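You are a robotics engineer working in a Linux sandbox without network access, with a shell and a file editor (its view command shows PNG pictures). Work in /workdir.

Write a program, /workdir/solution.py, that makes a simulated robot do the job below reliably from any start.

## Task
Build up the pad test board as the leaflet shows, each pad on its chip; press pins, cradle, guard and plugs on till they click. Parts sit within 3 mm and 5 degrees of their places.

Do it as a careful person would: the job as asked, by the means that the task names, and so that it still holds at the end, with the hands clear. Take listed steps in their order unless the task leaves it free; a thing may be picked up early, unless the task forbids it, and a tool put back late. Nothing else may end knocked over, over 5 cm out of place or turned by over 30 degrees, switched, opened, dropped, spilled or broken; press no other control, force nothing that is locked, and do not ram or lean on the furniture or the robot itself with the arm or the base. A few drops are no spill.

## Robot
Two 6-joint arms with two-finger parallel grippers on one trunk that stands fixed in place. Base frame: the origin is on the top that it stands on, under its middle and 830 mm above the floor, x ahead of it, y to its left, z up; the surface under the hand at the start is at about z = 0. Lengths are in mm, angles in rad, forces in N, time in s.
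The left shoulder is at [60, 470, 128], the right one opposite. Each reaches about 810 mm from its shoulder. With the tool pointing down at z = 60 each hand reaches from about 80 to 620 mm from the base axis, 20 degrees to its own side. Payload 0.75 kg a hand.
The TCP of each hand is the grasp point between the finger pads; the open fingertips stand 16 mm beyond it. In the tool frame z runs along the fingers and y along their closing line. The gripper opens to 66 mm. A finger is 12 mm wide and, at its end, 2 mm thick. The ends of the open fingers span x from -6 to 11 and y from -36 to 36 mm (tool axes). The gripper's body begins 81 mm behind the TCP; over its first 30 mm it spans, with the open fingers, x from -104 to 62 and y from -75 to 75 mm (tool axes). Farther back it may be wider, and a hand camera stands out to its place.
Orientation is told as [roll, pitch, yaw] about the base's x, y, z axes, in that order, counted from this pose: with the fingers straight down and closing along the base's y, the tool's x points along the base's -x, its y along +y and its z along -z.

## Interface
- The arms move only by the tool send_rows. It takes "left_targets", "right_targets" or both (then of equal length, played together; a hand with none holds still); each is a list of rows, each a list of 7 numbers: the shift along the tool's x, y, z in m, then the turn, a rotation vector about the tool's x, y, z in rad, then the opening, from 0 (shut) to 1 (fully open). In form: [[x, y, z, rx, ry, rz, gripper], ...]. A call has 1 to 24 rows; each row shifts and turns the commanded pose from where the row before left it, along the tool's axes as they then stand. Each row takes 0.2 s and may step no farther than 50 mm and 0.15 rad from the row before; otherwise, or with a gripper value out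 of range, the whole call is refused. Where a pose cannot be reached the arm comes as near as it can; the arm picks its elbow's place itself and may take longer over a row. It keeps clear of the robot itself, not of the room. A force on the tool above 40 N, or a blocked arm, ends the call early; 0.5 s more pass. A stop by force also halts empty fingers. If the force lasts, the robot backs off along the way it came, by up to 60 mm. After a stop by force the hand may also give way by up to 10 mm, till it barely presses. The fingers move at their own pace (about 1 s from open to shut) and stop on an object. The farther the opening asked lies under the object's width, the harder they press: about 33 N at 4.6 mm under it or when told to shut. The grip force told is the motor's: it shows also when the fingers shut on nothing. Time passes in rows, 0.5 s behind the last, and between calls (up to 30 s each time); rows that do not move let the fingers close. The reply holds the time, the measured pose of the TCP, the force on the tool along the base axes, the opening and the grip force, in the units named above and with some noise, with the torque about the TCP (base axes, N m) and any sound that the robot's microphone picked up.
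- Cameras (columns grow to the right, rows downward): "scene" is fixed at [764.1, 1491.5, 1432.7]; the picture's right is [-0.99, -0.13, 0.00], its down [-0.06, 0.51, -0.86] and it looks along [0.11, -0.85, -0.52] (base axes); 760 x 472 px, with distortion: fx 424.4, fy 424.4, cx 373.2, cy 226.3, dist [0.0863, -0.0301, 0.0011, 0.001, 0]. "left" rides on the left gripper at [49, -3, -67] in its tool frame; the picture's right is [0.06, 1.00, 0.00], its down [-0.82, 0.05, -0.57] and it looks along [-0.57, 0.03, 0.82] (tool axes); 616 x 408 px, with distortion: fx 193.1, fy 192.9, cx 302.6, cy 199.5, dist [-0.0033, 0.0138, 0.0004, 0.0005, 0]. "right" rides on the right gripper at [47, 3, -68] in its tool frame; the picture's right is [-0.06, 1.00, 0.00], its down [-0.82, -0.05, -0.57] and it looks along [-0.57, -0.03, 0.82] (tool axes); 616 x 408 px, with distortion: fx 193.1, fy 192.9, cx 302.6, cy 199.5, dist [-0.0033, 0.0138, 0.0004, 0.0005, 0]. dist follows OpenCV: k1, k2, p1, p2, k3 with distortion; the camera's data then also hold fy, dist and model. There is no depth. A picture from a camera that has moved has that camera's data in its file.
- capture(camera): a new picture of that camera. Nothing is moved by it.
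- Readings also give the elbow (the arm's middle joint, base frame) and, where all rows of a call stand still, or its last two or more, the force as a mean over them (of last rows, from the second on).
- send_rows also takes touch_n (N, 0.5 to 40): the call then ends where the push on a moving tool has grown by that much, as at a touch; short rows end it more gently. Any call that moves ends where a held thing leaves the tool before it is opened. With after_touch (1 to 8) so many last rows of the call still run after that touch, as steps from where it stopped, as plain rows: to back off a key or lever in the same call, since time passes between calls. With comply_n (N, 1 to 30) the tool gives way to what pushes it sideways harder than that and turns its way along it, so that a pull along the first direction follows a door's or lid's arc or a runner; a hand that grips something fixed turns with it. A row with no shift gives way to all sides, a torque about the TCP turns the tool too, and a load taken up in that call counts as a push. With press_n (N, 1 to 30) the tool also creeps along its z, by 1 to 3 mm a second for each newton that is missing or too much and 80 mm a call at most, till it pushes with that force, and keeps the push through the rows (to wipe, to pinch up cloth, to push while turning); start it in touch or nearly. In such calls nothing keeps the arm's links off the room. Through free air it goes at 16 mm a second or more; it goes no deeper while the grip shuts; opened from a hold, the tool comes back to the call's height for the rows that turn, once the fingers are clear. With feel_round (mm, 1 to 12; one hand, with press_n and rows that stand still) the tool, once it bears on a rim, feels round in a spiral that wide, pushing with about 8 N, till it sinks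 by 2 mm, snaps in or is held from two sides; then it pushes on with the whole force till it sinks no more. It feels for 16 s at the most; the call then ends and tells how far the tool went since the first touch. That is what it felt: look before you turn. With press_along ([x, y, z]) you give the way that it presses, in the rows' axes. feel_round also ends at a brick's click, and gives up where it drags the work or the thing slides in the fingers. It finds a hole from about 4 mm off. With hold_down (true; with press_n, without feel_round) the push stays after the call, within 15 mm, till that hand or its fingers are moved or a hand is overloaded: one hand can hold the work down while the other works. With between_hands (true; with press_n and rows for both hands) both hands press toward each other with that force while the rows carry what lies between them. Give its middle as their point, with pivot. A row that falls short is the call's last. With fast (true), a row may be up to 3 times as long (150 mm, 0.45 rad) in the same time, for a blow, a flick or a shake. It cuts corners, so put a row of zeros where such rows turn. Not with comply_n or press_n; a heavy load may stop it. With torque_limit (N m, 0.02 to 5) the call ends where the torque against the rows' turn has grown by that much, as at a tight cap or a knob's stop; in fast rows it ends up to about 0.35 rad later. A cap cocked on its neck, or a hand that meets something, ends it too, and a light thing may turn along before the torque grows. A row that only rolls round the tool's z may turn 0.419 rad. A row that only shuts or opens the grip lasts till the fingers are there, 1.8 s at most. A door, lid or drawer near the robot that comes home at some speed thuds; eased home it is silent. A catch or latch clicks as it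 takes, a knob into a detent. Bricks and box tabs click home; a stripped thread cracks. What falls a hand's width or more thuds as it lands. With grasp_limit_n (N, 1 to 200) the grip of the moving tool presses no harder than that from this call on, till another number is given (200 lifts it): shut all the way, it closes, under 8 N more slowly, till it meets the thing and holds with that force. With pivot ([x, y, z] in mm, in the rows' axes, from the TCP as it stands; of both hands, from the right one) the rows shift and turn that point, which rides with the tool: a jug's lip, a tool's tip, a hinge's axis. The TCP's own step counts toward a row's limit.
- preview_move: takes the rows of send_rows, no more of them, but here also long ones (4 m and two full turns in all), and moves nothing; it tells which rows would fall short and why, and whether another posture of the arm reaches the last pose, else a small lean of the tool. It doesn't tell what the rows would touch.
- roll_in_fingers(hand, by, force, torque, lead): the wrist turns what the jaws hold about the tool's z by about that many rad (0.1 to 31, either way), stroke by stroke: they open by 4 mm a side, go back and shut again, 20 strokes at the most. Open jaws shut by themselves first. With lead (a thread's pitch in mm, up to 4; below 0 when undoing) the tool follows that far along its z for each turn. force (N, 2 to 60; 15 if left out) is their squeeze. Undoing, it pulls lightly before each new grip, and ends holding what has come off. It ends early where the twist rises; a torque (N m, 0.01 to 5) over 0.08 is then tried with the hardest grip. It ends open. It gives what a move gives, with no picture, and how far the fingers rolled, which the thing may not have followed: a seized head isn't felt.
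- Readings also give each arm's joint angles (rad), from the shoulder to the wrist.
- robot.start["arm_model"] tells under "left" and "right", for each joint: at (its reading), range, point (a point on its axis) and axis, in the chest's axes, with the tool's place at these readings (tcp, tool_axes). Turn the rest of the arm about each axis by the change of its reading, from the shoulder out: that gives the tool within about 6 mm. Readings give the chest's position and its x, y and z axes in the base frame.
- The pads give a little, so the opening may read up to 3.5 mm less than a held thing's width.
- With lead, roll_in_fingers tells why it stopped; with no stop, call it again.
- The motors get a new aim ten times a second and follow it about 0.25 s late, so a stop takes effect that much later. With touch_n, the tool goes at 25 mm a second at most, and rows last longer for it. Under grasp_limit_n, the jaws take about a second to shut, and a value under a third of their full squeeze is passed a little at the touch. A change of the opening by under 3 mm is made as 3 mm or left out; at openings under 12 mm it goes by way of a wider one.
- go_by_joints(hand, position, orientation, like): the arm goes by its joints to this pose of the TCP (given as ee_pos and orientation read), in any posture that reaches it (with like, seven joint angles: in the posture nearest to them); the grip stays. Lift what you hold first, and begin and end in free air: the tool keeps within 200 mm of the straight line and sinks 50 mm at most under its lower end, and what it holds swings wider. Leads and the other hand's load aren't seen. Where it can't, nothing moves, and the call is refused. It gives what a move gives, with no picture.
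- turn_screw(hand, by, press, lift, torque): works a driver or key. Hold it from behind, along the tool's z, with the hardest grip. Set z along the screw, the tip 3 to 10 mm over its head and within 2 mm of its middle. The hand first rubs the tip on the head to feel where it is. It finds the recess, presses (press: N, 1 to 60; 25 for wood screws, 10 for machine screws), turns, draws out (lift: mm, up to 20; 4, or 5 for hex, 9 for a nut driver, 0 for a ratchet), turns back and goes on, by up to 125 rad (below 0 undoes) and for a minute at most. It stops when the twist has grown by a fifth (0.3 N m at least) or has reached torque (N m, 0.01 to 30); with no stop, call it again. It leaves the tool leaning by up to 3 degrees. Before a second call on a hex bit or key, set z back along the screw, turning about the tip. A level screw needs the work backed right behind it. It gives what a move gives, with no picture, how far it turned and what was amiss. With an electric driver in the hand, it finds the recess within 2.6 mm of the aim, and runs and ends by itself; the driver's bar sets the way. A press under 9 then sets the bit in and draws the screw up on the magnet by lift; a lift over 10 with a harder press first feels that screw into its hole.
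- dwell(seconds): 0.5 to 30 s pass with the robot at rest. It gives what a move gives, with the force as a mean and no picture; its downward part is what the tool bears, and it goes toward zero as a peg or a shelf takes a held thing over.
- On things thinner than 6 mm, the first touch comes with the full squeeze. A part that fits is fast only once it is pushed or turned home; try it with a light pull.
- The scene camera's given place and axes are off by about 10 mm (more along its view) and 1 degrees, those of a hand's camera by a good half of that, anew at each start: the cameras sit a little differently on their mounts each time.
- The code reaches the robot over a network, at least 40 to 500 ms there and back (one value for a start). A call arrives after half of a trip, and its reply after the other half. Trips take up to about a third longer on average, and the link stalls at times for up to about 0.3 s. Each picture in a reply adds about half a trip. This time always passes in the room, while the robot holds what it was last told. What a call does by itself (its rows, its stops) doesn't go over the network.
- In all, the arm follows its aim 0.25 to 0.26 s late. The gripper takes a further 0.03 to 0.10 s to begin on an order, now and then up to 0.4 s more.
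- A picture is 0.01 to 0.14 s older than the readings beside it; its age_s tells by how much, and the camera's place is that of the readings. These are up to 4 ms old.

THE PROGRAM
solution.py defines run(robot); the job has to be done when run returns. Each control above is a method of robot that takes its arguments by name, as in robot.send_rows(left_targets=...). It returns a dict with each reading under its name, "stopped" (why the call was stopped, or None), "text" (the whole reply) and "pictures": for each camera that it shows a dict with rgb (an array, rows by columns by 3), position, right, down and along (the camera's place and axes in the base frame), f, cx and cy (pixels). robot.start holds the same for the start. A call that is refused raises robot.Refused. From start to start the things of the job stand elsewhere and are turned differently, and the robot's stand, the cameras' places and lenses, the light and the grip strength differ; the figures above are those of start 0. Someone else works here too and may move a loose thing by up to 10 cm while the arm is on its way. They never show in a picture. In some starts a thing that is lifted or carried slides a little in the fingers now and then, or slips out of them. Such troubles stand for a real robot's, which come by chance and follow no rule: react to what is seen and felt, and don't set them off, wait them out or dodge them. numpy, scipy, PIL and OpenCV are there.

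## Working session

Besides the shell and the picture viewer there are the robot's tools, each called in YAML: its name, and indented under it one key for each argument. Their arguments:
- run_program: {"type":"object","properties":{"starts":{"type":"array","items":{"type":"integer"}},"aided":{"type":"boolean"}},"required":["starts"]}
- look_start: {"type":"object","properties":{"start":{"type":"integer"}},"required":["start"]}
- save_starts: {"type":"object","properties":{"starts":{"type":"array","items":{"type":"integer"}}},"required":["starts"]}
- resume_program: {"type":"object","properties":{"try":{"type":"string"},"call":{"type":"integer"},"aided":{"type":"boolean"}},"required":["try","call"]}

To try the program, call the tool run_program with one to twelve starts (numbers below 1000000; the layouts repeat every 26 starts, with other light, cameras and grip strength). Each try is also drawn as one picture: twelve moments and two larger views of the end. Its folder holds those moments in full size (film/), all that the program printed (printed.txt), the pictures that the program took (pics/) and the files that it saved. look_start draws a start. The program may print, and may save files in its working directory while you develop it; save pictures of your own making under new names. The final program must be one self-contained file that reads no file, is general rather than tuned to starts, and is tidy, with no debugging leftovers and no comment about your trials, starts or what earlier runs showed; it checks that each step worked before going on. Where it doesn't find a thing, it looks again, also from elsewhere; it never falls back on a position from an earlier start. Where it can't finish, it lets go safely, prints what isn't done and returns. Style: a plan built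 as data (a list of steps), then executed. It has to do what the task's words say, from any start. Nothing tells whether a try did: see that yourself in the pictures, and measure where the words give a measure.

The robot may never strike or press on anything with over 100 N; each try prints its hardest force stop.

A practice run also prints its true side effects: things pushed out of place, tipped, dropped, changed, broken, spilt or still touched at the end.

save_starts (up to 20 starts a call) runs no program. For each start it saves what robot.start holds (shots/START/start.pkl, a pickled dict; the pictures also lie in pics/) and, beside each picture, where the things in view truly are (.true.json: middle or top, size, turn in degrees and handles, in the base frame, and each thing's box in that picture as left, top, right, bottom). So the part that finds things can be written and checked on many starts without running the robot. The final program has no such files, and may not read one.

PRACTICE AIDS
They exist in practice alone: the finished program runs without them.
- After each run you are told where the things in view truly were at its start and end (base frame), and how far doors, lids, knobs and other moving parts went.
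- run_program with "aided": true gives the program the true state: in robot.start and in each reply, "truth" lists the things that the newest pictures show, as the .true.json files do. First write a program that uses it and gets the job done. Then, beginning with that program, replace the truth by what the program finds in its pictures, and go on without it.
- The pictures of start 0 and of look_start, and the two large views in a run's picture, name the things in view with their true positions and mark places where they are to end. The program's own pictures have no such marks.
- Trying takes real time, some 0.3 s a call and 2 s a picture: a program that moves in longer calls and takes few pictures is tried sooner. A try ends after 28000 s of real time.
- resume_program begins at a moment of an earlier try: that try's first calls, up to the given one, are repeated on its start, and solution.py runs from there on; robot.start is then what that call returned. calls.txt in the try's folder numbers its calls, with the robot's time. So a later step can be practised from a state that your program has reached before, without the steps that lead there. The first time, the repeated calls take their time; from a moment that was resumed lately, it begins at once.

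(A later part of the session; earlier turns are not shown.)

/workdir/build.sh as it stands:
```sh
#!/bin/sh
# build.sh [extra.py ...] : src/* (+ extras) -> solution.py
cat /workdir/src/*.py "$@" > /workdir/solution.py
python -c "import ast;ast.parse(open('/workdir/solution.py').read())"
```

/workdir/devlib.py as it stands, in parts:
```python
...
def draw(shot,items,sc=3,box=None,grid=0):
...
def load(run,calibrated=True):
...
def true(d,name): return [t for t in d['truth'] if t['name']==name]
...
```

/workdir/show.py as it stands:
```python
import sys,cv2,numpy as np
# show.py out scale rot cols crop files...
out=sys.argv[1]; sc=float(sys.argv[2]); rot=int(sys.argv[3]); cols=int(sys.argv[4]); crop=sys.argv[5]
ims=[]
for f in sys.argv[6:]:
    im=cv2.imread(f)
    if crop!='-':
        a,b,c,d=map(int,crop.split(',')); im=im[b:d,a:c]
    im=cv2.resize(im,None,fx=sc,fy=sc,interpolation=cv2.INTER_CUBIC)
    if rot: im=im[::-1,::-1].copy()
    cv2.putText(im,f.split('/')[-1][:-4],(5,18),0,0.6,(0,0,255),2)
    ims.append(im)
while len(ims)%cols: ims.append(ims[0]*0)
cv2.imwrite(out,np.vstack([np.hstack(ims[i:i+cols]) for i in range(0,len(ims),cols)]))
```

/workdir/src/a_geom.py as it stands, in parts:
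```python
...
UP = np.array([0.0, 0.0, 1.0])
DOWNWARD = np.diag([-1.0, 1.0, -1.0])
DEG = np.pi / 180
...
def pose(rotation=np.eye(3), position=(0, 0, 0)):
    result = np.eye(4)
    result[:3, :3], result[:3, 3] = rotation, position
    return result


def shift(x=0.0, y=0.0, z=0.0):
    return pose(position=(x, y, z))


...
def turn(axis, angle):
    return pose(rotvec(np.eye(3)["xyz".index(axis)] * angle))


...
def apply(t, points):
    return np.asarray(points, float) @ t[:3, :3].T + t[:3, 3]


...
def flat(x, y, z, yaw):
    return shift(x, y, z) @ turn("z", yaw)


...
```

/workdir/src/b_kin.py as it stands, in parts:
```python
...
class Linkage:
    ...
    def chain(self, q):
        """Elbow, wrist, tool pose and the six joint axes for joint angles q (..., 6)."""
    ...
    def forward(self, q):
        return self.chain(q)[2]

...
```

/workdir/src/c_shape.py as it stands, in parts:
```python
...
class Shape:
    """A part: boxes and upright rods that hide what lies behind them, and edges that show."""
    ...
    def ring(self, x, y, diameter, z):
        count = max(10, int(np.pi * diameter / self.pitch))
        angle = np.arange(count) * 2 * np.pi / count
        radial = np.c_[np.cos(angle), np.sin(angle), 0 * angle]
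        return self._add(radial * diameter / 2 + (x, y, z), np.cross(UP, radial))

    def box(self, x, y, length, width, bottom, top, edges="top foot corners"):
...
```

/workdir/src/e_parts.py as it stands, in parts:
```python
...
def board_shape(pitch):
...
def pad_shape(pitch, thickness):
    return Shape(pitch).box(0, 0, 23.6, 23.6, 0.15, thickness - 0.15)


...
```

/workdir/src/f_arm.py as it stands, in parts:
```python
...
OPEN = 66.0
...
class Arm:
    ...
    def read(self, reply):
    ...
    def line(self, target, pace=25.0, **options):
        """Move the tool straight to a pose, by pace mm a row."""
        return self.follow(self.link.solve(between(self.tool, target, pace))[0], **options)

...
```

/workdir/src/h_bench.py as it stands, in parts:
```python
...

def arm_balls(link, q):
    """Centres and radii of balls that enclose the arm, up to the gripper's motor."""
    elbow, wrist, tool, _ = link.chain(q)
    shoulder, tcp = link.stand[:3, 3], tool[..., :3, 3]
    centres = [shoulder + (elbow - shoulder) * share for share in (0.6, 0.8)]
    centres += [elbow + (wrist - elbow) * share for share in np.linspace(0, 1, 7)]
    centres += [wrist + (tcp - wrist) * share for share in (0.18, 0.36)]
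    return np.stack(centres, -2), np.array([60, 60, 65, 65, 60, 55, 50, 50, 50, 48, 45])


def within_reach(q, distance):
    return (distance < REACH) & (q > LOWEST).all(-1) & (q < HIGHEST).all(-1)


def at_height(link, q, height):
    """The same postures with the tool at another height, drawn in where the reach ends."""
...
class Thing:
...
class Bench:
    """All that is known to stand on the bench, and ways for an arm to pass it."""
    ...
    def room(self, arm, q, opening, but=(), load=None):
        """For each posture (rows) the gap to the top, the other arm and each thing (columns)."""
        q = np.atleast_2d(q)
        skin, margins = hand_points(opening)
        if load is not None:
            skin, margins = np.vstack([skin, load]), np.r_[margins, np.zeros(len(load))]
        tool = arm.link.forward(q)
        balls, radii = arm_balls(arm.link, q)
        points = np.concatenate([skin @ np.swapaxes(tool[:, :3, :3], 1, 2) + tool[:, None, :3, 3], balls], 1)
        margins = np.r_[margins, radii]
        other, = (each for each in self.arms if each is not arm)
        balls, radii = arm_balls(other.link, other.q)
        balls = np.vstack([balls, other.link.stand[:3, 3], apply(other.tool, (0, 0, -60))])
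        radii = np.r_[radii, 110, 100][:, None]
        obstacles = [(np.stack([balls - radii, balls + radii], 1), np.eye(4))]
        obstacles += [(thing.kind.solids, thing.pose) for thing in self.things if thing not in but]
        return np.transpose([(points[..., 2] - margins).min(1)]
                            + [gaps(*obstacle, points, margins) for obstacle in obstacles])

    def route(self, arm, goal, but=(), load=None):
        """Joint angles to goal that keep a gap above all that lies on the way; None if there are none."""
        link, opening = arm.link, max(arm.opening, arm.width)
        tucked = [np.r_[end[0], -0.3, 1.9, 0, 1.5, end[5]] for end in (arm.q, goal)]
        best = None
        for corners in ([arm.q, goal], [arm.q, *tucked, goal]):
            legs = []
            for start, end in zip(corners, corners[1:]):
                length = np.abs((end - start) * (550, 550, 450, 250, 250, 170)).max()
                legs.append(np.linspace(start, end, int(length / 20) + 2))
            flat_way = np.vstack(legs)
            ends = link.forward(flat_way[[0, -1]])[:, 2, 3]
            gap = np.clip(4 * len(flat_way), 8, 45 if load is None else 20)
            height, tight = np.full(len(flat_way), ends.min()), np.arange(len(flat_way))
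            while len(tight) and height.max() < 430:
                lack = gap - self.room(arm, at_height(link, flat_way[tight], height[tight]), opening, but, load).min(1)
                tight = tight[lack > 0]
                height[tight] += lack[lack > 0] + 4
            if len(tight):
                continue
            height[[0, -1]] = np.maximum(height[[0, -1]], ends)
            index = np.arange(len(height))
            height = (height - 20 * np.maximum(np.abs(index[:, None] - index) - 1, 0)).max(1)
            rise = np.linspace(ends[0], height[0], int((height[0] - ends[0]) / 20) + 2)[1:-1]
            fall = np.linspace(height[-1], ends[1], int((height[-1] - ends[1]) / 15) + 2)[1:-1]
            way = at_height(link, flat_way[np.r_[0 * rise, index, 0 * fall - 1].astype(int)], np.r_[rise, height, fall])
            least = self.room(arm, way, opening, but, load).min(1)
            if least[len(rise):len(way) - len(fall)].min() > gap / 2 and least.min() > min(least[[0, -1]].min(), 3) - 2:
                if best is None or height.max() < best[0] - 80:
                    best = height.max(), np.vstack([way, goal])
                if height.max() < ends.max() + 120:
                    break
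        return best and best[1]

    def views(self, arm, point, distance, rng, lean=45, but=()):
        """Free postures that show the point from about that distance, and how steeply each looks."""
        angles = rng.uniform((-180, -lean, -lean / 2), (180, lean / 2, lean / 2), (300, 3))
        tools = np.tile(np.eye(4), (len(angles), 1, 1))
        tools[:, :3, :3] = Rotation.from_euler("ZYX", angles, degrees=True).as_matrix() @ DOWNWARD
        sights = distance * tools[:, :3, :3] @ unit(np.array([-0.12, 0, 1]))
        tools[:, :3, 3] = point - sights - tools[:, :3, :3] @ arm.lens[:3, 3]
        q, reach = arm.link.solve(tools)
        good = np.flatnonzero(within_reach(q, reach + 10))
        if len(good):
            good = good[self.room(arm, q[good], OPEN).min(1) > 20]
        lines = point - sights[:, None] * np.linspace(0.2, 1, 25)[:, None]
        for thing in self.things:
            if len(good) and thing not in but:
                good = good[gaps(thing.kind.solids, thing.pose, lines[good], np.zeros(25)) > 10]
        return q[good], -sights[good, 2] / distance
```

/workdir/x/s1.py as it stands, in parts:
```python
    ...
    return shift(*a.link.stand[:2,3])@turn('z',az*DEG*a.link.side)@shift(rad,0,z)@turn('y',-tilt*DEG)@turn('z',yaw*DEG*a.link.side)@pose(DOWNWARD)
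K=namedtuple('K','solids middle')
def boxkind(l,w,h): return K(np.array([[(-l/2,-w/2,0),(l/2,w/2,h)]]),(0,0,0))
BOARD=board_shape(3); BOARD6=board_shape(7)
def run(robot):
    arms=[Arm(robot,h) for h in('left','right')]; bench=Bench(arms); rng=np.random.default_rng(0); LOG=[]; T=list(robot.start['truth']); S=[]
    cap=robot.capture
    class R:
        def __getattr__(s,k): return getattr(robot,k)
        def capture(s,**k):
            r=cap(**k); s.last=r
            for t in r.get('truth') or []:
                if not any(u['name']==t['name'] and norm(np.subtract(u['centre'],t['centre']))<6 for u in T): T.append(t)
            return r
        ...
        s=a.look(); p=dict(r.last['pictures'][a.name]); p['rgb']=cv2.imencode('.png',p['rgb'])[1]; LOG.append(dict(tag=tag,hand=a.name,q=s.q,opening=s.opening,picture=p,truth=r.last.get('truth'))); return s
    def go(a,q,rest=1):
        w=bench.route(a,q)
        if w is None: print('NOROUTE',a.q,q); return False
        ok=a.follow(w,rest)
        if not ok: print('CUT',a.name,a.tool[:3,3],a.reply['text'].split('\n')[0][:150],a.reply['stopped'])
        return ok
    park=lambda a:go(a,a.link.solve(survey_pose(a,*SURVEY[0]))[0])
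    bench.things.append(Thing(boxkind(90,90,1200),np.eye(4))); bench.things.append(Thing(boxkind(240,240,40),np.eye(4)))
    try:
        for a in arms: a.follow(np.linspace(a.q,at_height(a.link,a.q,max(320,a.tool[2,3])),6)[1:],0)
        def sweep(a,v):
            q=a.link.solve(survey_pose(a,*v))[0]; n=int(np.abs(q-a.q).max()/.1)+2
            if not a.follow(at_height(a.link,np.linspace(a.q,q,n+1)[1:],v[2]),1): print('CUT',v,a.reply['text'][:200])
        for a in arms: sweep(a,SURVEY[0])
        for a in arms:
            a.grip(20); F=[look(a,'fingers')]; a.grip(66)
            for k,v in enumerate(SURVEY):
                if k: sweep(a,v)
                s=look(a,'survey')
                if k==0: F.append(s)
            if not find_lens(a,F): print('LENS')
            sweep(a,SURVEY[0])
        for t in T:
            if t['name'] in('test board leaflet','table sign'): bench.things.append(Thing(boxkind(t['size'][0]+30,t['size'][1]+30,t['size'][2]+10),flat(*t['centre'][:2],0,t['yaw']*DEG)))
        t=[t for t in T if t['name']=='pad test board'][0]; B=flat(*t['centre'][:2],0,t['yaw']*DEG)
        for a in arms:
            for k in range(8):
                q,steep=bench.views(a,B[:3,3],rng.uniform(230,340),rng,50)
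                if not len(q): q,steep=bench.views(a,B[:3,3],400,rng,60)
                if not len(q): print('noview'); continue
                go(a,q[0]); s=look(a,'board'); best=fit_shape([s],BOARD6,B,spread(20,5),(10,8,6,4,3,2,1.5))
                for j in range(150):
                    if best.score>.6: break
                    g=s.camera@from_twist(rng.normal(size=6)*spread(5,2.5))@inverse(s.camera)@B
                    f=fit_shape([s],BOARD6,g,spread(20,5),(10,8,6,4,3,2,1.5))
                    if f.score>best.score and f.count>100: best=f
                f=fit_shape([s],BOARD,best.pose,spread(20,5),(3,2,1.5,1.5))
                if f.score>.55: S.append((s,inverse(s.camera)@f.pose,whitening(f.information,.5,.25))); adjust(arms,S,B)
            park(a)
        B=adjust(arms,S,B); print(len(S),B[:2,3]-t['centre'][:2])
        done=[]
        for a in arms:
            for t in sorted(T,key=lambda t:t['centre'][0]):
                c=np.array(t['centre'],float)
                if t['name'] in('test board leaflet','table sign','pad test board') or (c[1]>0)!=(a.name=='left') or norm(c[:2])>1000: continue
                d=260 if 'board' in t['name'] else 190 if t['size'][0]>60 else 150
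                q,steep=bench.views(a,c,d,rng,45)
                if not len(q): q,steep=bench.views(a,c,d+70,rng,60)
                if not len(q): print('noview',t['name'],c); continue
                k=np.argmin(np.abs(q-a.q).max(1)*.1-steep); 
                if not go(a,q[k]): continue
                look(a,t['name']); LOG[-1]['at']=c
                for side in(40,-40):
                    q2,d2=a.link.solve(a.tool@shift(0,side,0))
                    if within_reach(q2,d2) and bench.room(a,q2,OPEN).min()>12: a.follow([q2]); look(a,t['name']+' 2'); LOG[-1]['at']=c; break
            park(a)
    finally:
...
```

```bash
cd /workdir; grep -il leaflet runs/*/printed.txt | head; python show.py v/a.png 2.2 0 2 420,170,720,470 shots/0/pics/000_scene.png >/dev/null; ls runs/017_start13/film; python - <<'E'
import cv2,glob
ims=[]
for s in (4,5,10,13):
    f=glob.glob(f'/workdir/shots/{s}/pics/*scene.png')[0]; ims.append(cv2.imread(f))
import numpy as np
cv2.imwrite('/workdir/v/a.png',np.vstack([np.hstack(ims[:2]),np.hstack(ims[2:])]))
E
```

```text
00_0s.png
01_18s.png
02_30s.png
03_52s.png
04_70s.png
05_88s.png
06_102s.png
07_122s.png
08_149s.png
09_180s.png
10_202s.png
11_235s.png
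```

View /workdir/runs/017_start13/film/05_100s.png

```text
The path /workdir/runs/017_start13/film/05_100s.png does not exist. Please provide a valid path.
```

View /workdir/runs/017_start13/film/04_70s.png

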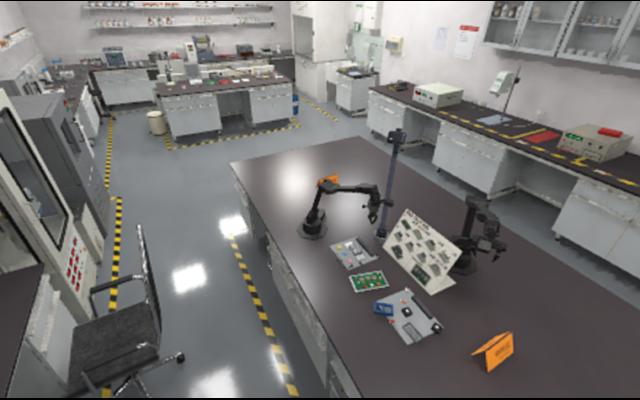

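```bash
cd /workdir; python - <<'E'
import re
p='src/h_bench.py'; s=open(p).read()
old=s[s.index('def arm_balls'):s.index('def within_reach')]
new='''def arm_balls(link, q):
    """Centres and radii of balls that enclose the arm, up to the gripper's motor."""
    elbow, wrist, tool, axes = link.chain(q)
    shoulder, tcp, across = link.stand[:3, 3], tool[..., :3, 3], axes[..., 1, :]
    centres = [shoulder + (elbow - shoulder) * share + side * across
               for share in np.linspace(0.4, 1, 9) for side in (-20, 20)]
    centres += [elbow + (wrist - elbow) * share for share in np.linspace(0.08, 1, 12)]
    centres += [wrist + (tcp - wrist) * share for share in (0.18, 0.36)]
    return np.stack(centres, -2), np.r_[[28] * 18, 42, 38, [32] * 8, 42, 45, 48, 45]


'''
s=s.replace(old,new)
s=s.replace('''        other, = (each for each in self.arms if each is not arm)
        balls, radii = arm_balls(other.link, other.q)
        balls = np.vstack([balls, other.link.stand[:3, 3], apply(other.tool, (0, 0, -60))])
        radii = np.r_[radii, 110, 100][:, None]
        obstacles = [(np.stack([balls - radii, balls + radii], 1), np.eye(4))]
''','''        other, = (each for each in self.arms if each is not arm)
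        balls, radii = arm_balls(other.link, other.q)
        balls = np.vstack([balls[::3], other.link.stand[:3, 3] - 50 * UP, apply(other.tool, (0, 0, -70))])
        radii = np.r_[radii[::3] + 35, 110, 110][:, None]
        obstacles = [(np.stack([balls - radii, balls + radii], 1), np.eye(4))]
''')
s=s.replace('''            gap = np.clip(4 * len(flat_way), 8, 45 if load is None else 20)
''','''            gap = np.where(tall, 6, np.clip(4 * len(flat_way), 8, 45 if load is None else 20))
''')
s=s.replace('''        best = None
        for corners''','''        tall = [False, True] + [thing.kind.size[2] > 100 for thing in self.things if thing not in but]
        best = None
        for corners''')
s=s.replace('''lack = gap - self.room(arm, at_height(link, flat_way[tight], height[tight]), opening, but, load).min(1)''','''postures = at_height(link, flat_way[tight], height[tight])
                lack = (gap - self.room(arm, postures, opening, but, load)).max(1)''')
s=s.replace('''            least = self.room(arm, way, opening, but, load).min(1)
            if least[len(rise):len(way) - len(fall)].min() > gap / 2 and least.min() > min(least[[0, -1]].min(), 3) - 2:
''','''            room = self.room(arm, way, opening, but, load)
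            if (room > np.minimum(room[[0, -1]].min(0), gap / 2) - 2).all():
''')
s=s.replace("good = good[self.room(arm, q[good], OPEN).min(1) > 20]","good = good[self.room(arm, q[good], OPEN).min(1) > 15]")
open(p,'w').write(s)
E
cat >> src/e_parts.py <<'E'


def tray_shape(pitch, length, rack, holes):
    shape = Shape(pitch).box(0, 0, length, 220, 0, 8, "top").box(0, 88, rack, 22, 8, 26.5, "top")
    for x in holes:
        shape.ring(x, 88, 4.5, 26.5)
    return shape


def leaflet_shape(pitch):
    shape = Shape(pitch).line((-210, -96, 2), (210, -96, 2)).line((-210, 57, 264), (210, 57, 264))
    for side in (-210, 210):
        shape.line((side, -96, 2), (side, 57, 264))
    for step in range(12):
        front = -96 + 12.75 * (step + 1)
        shape.box(0, (front + 62) / 2, 420, 62 - front, 0, 22 * (step + 1), "")
    return shape


def sign_shape(pitch):
    shape = Shape(pitch).line((-100, 0, 110), (100, 0, 110))
    for side in (-45, 45):
        shape.line((-100, side, 1), (100, side, 1))
        shape.line((-100, side, 1), (-100, 0, 110)).line((100, side, 1), (100, 0, 110))
    for step in range(4):
        shape.box(0, 0, 200, 67.5 - 21 * step, 0, 27 * (step + 1), "")
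    return shape
E
cat > src/e_qkinds.py <<'E'


FINGERTIP = np.array([3.5, 0, 16.4])
Hold = namedtuple("Hold", "pose cost")


def solids(*boxes):
    """Boxes that a hand must stay out of, each as x, y, length, width, bottom, top."""
    return np.array([[(x - l / 2, y - w / 2, low), (x + l / 2, y + w / 2, high)] for x, y, l, w, low, high in boxes])


def box_holds(top, floors):
    """Ways to hold a block by its sides, the fingertips reaching down to one of the floors."""
    holds = []
    for rank, floor in enumerate(floors):
        for tilt in np.array([0, 8, -8, 16, -16, 24, -24, 32, -32, 40, -40, 48, -48]) * DEG:
            rotation, middle = DOWNWARD @ turn("y", tilt)[:3, :3], (floor + top) / 2
            tip = middle * UP + rotation[:, 2] * (middle - floor - 4.9 * abs(np.sin(tilt))) / np.cos(tilt)
            holds.append(Hold(pose(rotation, tip - rotation @ FINGERTIP), 2 * tilt ** 2 + 0.5 * rank))
    return holds


def rod_holds(head):
    """Ways to hold a rod by its head, from along its axis to square to it."""
    holds = []
    for tilt in (0, 15, 30, 40, 45, 50, 55, 60, 70, 83, 97, 110, 120, 130):
        for signed in {tilt, -tilt}:
            rotation = DOWNWARD @ turn("y", signed * DEG)[:3, :3]
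            tip = head * UP + rotation[:, 2] * (4 if tilt > 20 else 5)
            holds.append(Hold(pose(rotation, tip - rotation @ FINGERTIP), 0))
    return holds


class Kind:
    """What all things of one sort share: looks, bulk and, for parts, how they can be held."""

    def __init__(self, name, draw, size, bulk=None, turns=1, width=0, holds=()):
        self.name, self.size, self.width, self.holds = name, np.array(size), width, holds
        self.middle, self.round = size[2] / 2 * UP, turns > 4
        self.solids = solids(*(bulk or [(0, 0, size[0], size[1], 0, size[2])]))
        self.turns = np.array([turn("z", 2 * np.pi * k / turns) for k in range(turns)])
        girth = np.sqrt(max(size))
        self.shape, self.sketch = draw(girth / 5), draw(girth / 2.2)


BOARD = Kind("board", board_shape, (200, 116, 44), [
    (0, 0, 200, 116, 0, 19.6), (-36, 12, 26, 26, 0, 25.6), (0, 12, 26, 26, 0, 27.6), (36, 12, 26, 26, 0, 23.6),
    (-66, 12, 10, 46, 0, 31), (66, 12, 10, 46, 0, 31), (-74, 12, 6, 6, 0, 44), (74, 12, 6, 6, 0, 44),
    (-40, -39, 15, 15, 0, 31.7), (0, -39, 15, 15, 0, 31.7), (40, -39, 15, 15, 0, 31.7)])
SINK_TRAY = Kind("heat sink tray", lambda pitch: tray_shape(pitch, 230, 180, (-75, -25, 25, 75)), (230, 220, 26), [
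    (0, 0, 230, 220, 0, 8), (0, 88, 180, 22, 0, 26), *((x, -65, 20, 20, 0, 15) for x in (-65, 0, 65))])
FAN_TRAY = Kind("fan tray", lambda pitch: tray_shape(pitch, 260, 140, (-55, 0, 55)), (260, 220, 26), [
    (0, 0, 260, 220, 0, 8), (0, 88, 140, 22, 0, 26)])
LEAFLET = Kind("leaflet", leaflet_shape, (420, 193, 265), [(0, 0, 430, 203, 0, 10)] + [
    (0, 6.4 * step - 12, 430, 178 - 12.8 * step, 0, 22.2 * (step + 1)) for step in range(12)])
SIGN = Kind("sign", sign_shape, (200, 90, 110), [(0, 0, 220, 110, 0, 60), (0, 0, 220, 65, 0, 120)])
POST = Kind("camera post", Shape, (100, 100, 800), [(0, 0, 100, 100, 0, 140), (0, 0, 80, 80, 0, 800)])

BLUE_PAD, PINK_PAD, YELLOW_PAD = (
    Kind(name, lambda pitch: pad_shape(pitch, thickness), (24, 24, thickness), None, 4, 24, box_holds(thickness, [0.3]))
    for name, thickness in (("blue pad", 6), ("pink pad", 4), ("yellow pad", 8)))
SINK = Kind("heat sink", sink_shape, (164, 56, 30), [(0, 0, 164, 56, 0, 6), (0, 0, 90, 50, 0, 30)],
            2, 50, box_holds(30, [9, 16]))
PIN = Kind("pin", pin_shape, (14, 14, 42), [(0, 0, 13, 13, 30, 42), (0, 0, 9, 9, 15, 30), (0, 0, 3.6, 3.6, 0, 15)],
           24, 13, rod_holds(36))
CRADLE = Kind("cradle", cradle_shape, (97, 57, 23), None, 2, 57, box_holds(23, [4, 11]))
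FAN = Kind("fan", fan_shape, (40, 40, 20), None, 4, 40, box_holds(20, [10]))
GUARD = Kind("guard", guard_shape, (92, 48, 15), None, 2, 48, box_holds(15, [3.5, 8.5]))
RED_PLUG, WHITE_PLUG, ORANGE_PLUG = (
    Kind(name, plug_shape, (13, 13, 32), [(0, 0, 12, 12, 10, 32), (0, 0, 3.8, 3.8, 0, 10)], 24, 12.6, rod_holds(23))
    for name in ("red plug", "white plug", "orange plug"))
E
sed -i '/^FINGERTIP = /d' src/h_bench.py
python - <<'E'
p='/workdir/x/s1.py'; s=open(p).read()
s=s.replace("K=namedtuple('K','solids middle')\ndef boxkind(l,w,h): return K(np.array([[(-l/2,-w/2,0),(l/2,w/2,h)]]),(0,0,0))\nBOARD=board_shape(3); BOARD6=board_shape(7)\n","")
s=s.replace("BOARD6","BOARD.sketch").replace("[s],BOARD,","[s],BOARD.shape,")
s=s.replace("bench.things.append(Thing(boxkind(90,90,1200),np.eye(4))); bench.things.append(Thing(boxkind(240,240,40),np.eye(4)))","bench.things.append(Thing(POST,np.eye(4)))")
s=s.replace("Thing(boxkind(t['size'][0]+30,t['size'][1]+30,t['size'][2]+10),flat","Thing(LEAFLET if 'leaf' in t['name'] else SIGN,flat")
s=s.replace("if not any(u['name']","if 'size' in t and not any(u['name']").replace("T=list(robot.start['truth'])","T=[t for t in robot.start['truth'] if 'size' in t]")
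s=s.replace("print('NOROUTE',a.q,q)","print('NOROUTE')").replace("print('noview',t['name'],c)","print('noview',t['name'])")
s=s.replace("t=[t for t in T if t['name']=='pad test board'][0]; B=","bench.things+=[Thing(Kind('x',Shape,(1400,1400,60)),shift(800,0,0))]; t=[t for t in T if t['name']=='pad test board'][0]; B=")
s=s.replace("rng.uniform(230,340),rng,50)","rng.uniform(230,340),rng,50,bench.things[-1:])").replace("400,rng,60)","400,rng,60,bench.things[-1:])")
s=s.replace("        done=[]\n","        bench.things[-1]=Thing(Kind('x',Shape,(1400,1400,38)),shift(800,0,0)); low=bench.things[-1:]\n").replace("c,d,rng,45)","c,d,rng,45,low)").replace("c,d+70,rng,60)","c,d+70,rng,60,low)")
s=s.replace("else 150","else 160")
open(p,'w').write(s)
E
./build.sh x/s1.py; cat > t.py <<'E'
from devlib import *
import time
d=load('017_start13'); arms=d['arms']; b=Bench(arms); t=true(d,'test board leaflet')[0]; b.things=[Thing(POST,np.eye(4)),Thing(LEAFLET,flat(*t['centre'][:2],0,t['yaw']*DEG))]
for a in arms: a.q=np.array([-0.09,-0.22,1.48,0,1.78,-0.35]); a.opening=66
rng=np.random.default_rng(0)
for t in d['truth']:
    for a in arms:
        t0=time.time(); q,st=b.views(a,np.array(t['centre']),160,rng)
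        if len(q): t1=time.time(); w=b.route(a,q[st.argmax()]); print(t['name'],a.name,len(q),st.max().round(2),round(t1-t0,2),round(time.time()-t1,2),None if w is None else (len(w),a.link.forward(w)[:,2,3].max().round()))
print([(k.name,len(k.shape.points),len(k.sketch.points)) for k in(BOARD,SINK,PIN,FAN,GUARD,CRADLE,BLUE_PAD,LEAFLET,FAN_TRAY)])
E
python t.py
```

```text
pad test board left 15 0.96 0.05 0.02 (32, np.float64(325.0))
pad test board right 133 1.0 0.03 0.0 (30, np.float64(329.0))
gap pad right 282 1.0 0.03 0.01 (30, np.float64(329.0))
gap pad right 273 1.0 0.04 0.01 (27, np.float64(329.0))
gap pad right 258 1.0 0.03 0.01 (33, np.float64(329.0))
heat sink left 6 0.94 0.05 0.03 (43, np.float64(325.0))
heat sink right 248 1.0 0.05 0.01 (34, np.float64(329.0))
cooling fan left 77 0.99 0.01 0.01 (30, np.float64(325.0))
cooling fan left 52 0.99 0.03 0.01 (29, np.float64(325.0))
push pin left 17 0.95 0.05 0.03 (37, np.float64(325.0))
push pin right 254 1.0 0.07 0.01 (34, np.float64(329.0))
push pin right 270 1.0 0.03 0.0 (28, np.float64(329.0))
push pin right 279 1.0 0.02 0.01 (29, np.float64(329.0))
fan cradle left 4 0.71 0.01 0.01 (24, np.float64(325.0))
fan cradle right 1 0.66 0.0 0.0 (34, np.float64(329.0))
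fan guard left 5 0.69 0.01 0.01 (20, np.float64(325.0))
sensor plug left 144 1.0 0.15 0.01 (19, np.float64(325.0))
sensor plug right 2 0.67 0.0 0.01 (34, np.float64(329.0))
sensor plug left 110 1.0 0.07 0.01 (21, np.float64(325.0))
table sign left 100 1.0 0.01 0.01 (27, np.float64(325.0))
push pin left 66 1.0 0.12 0.06 (42, np.float64(325.0))
push pin right 141 1.0 0.11 0.01 (41, np.float64(329.0))
fan board left 56 0.99 0.03 0.01 (27, np.float64(325.0))
heat sink board left 1 0.68 0.04 0.03 (43, np.float64(325.0))
heat sink board right 250 1.0 0.04 0.01 (35, np.float64(329.0))
[('board', 740, 398), ('heat sink', 1098, 528), ('pin', 110, 48), ('fan', 434, 182), ('guard', 916, 394), ('cradle', 796, 342), ('blue pad', 212, 88), ('leaflet', 352, 154), ('fan tray', 424, 204)]
```

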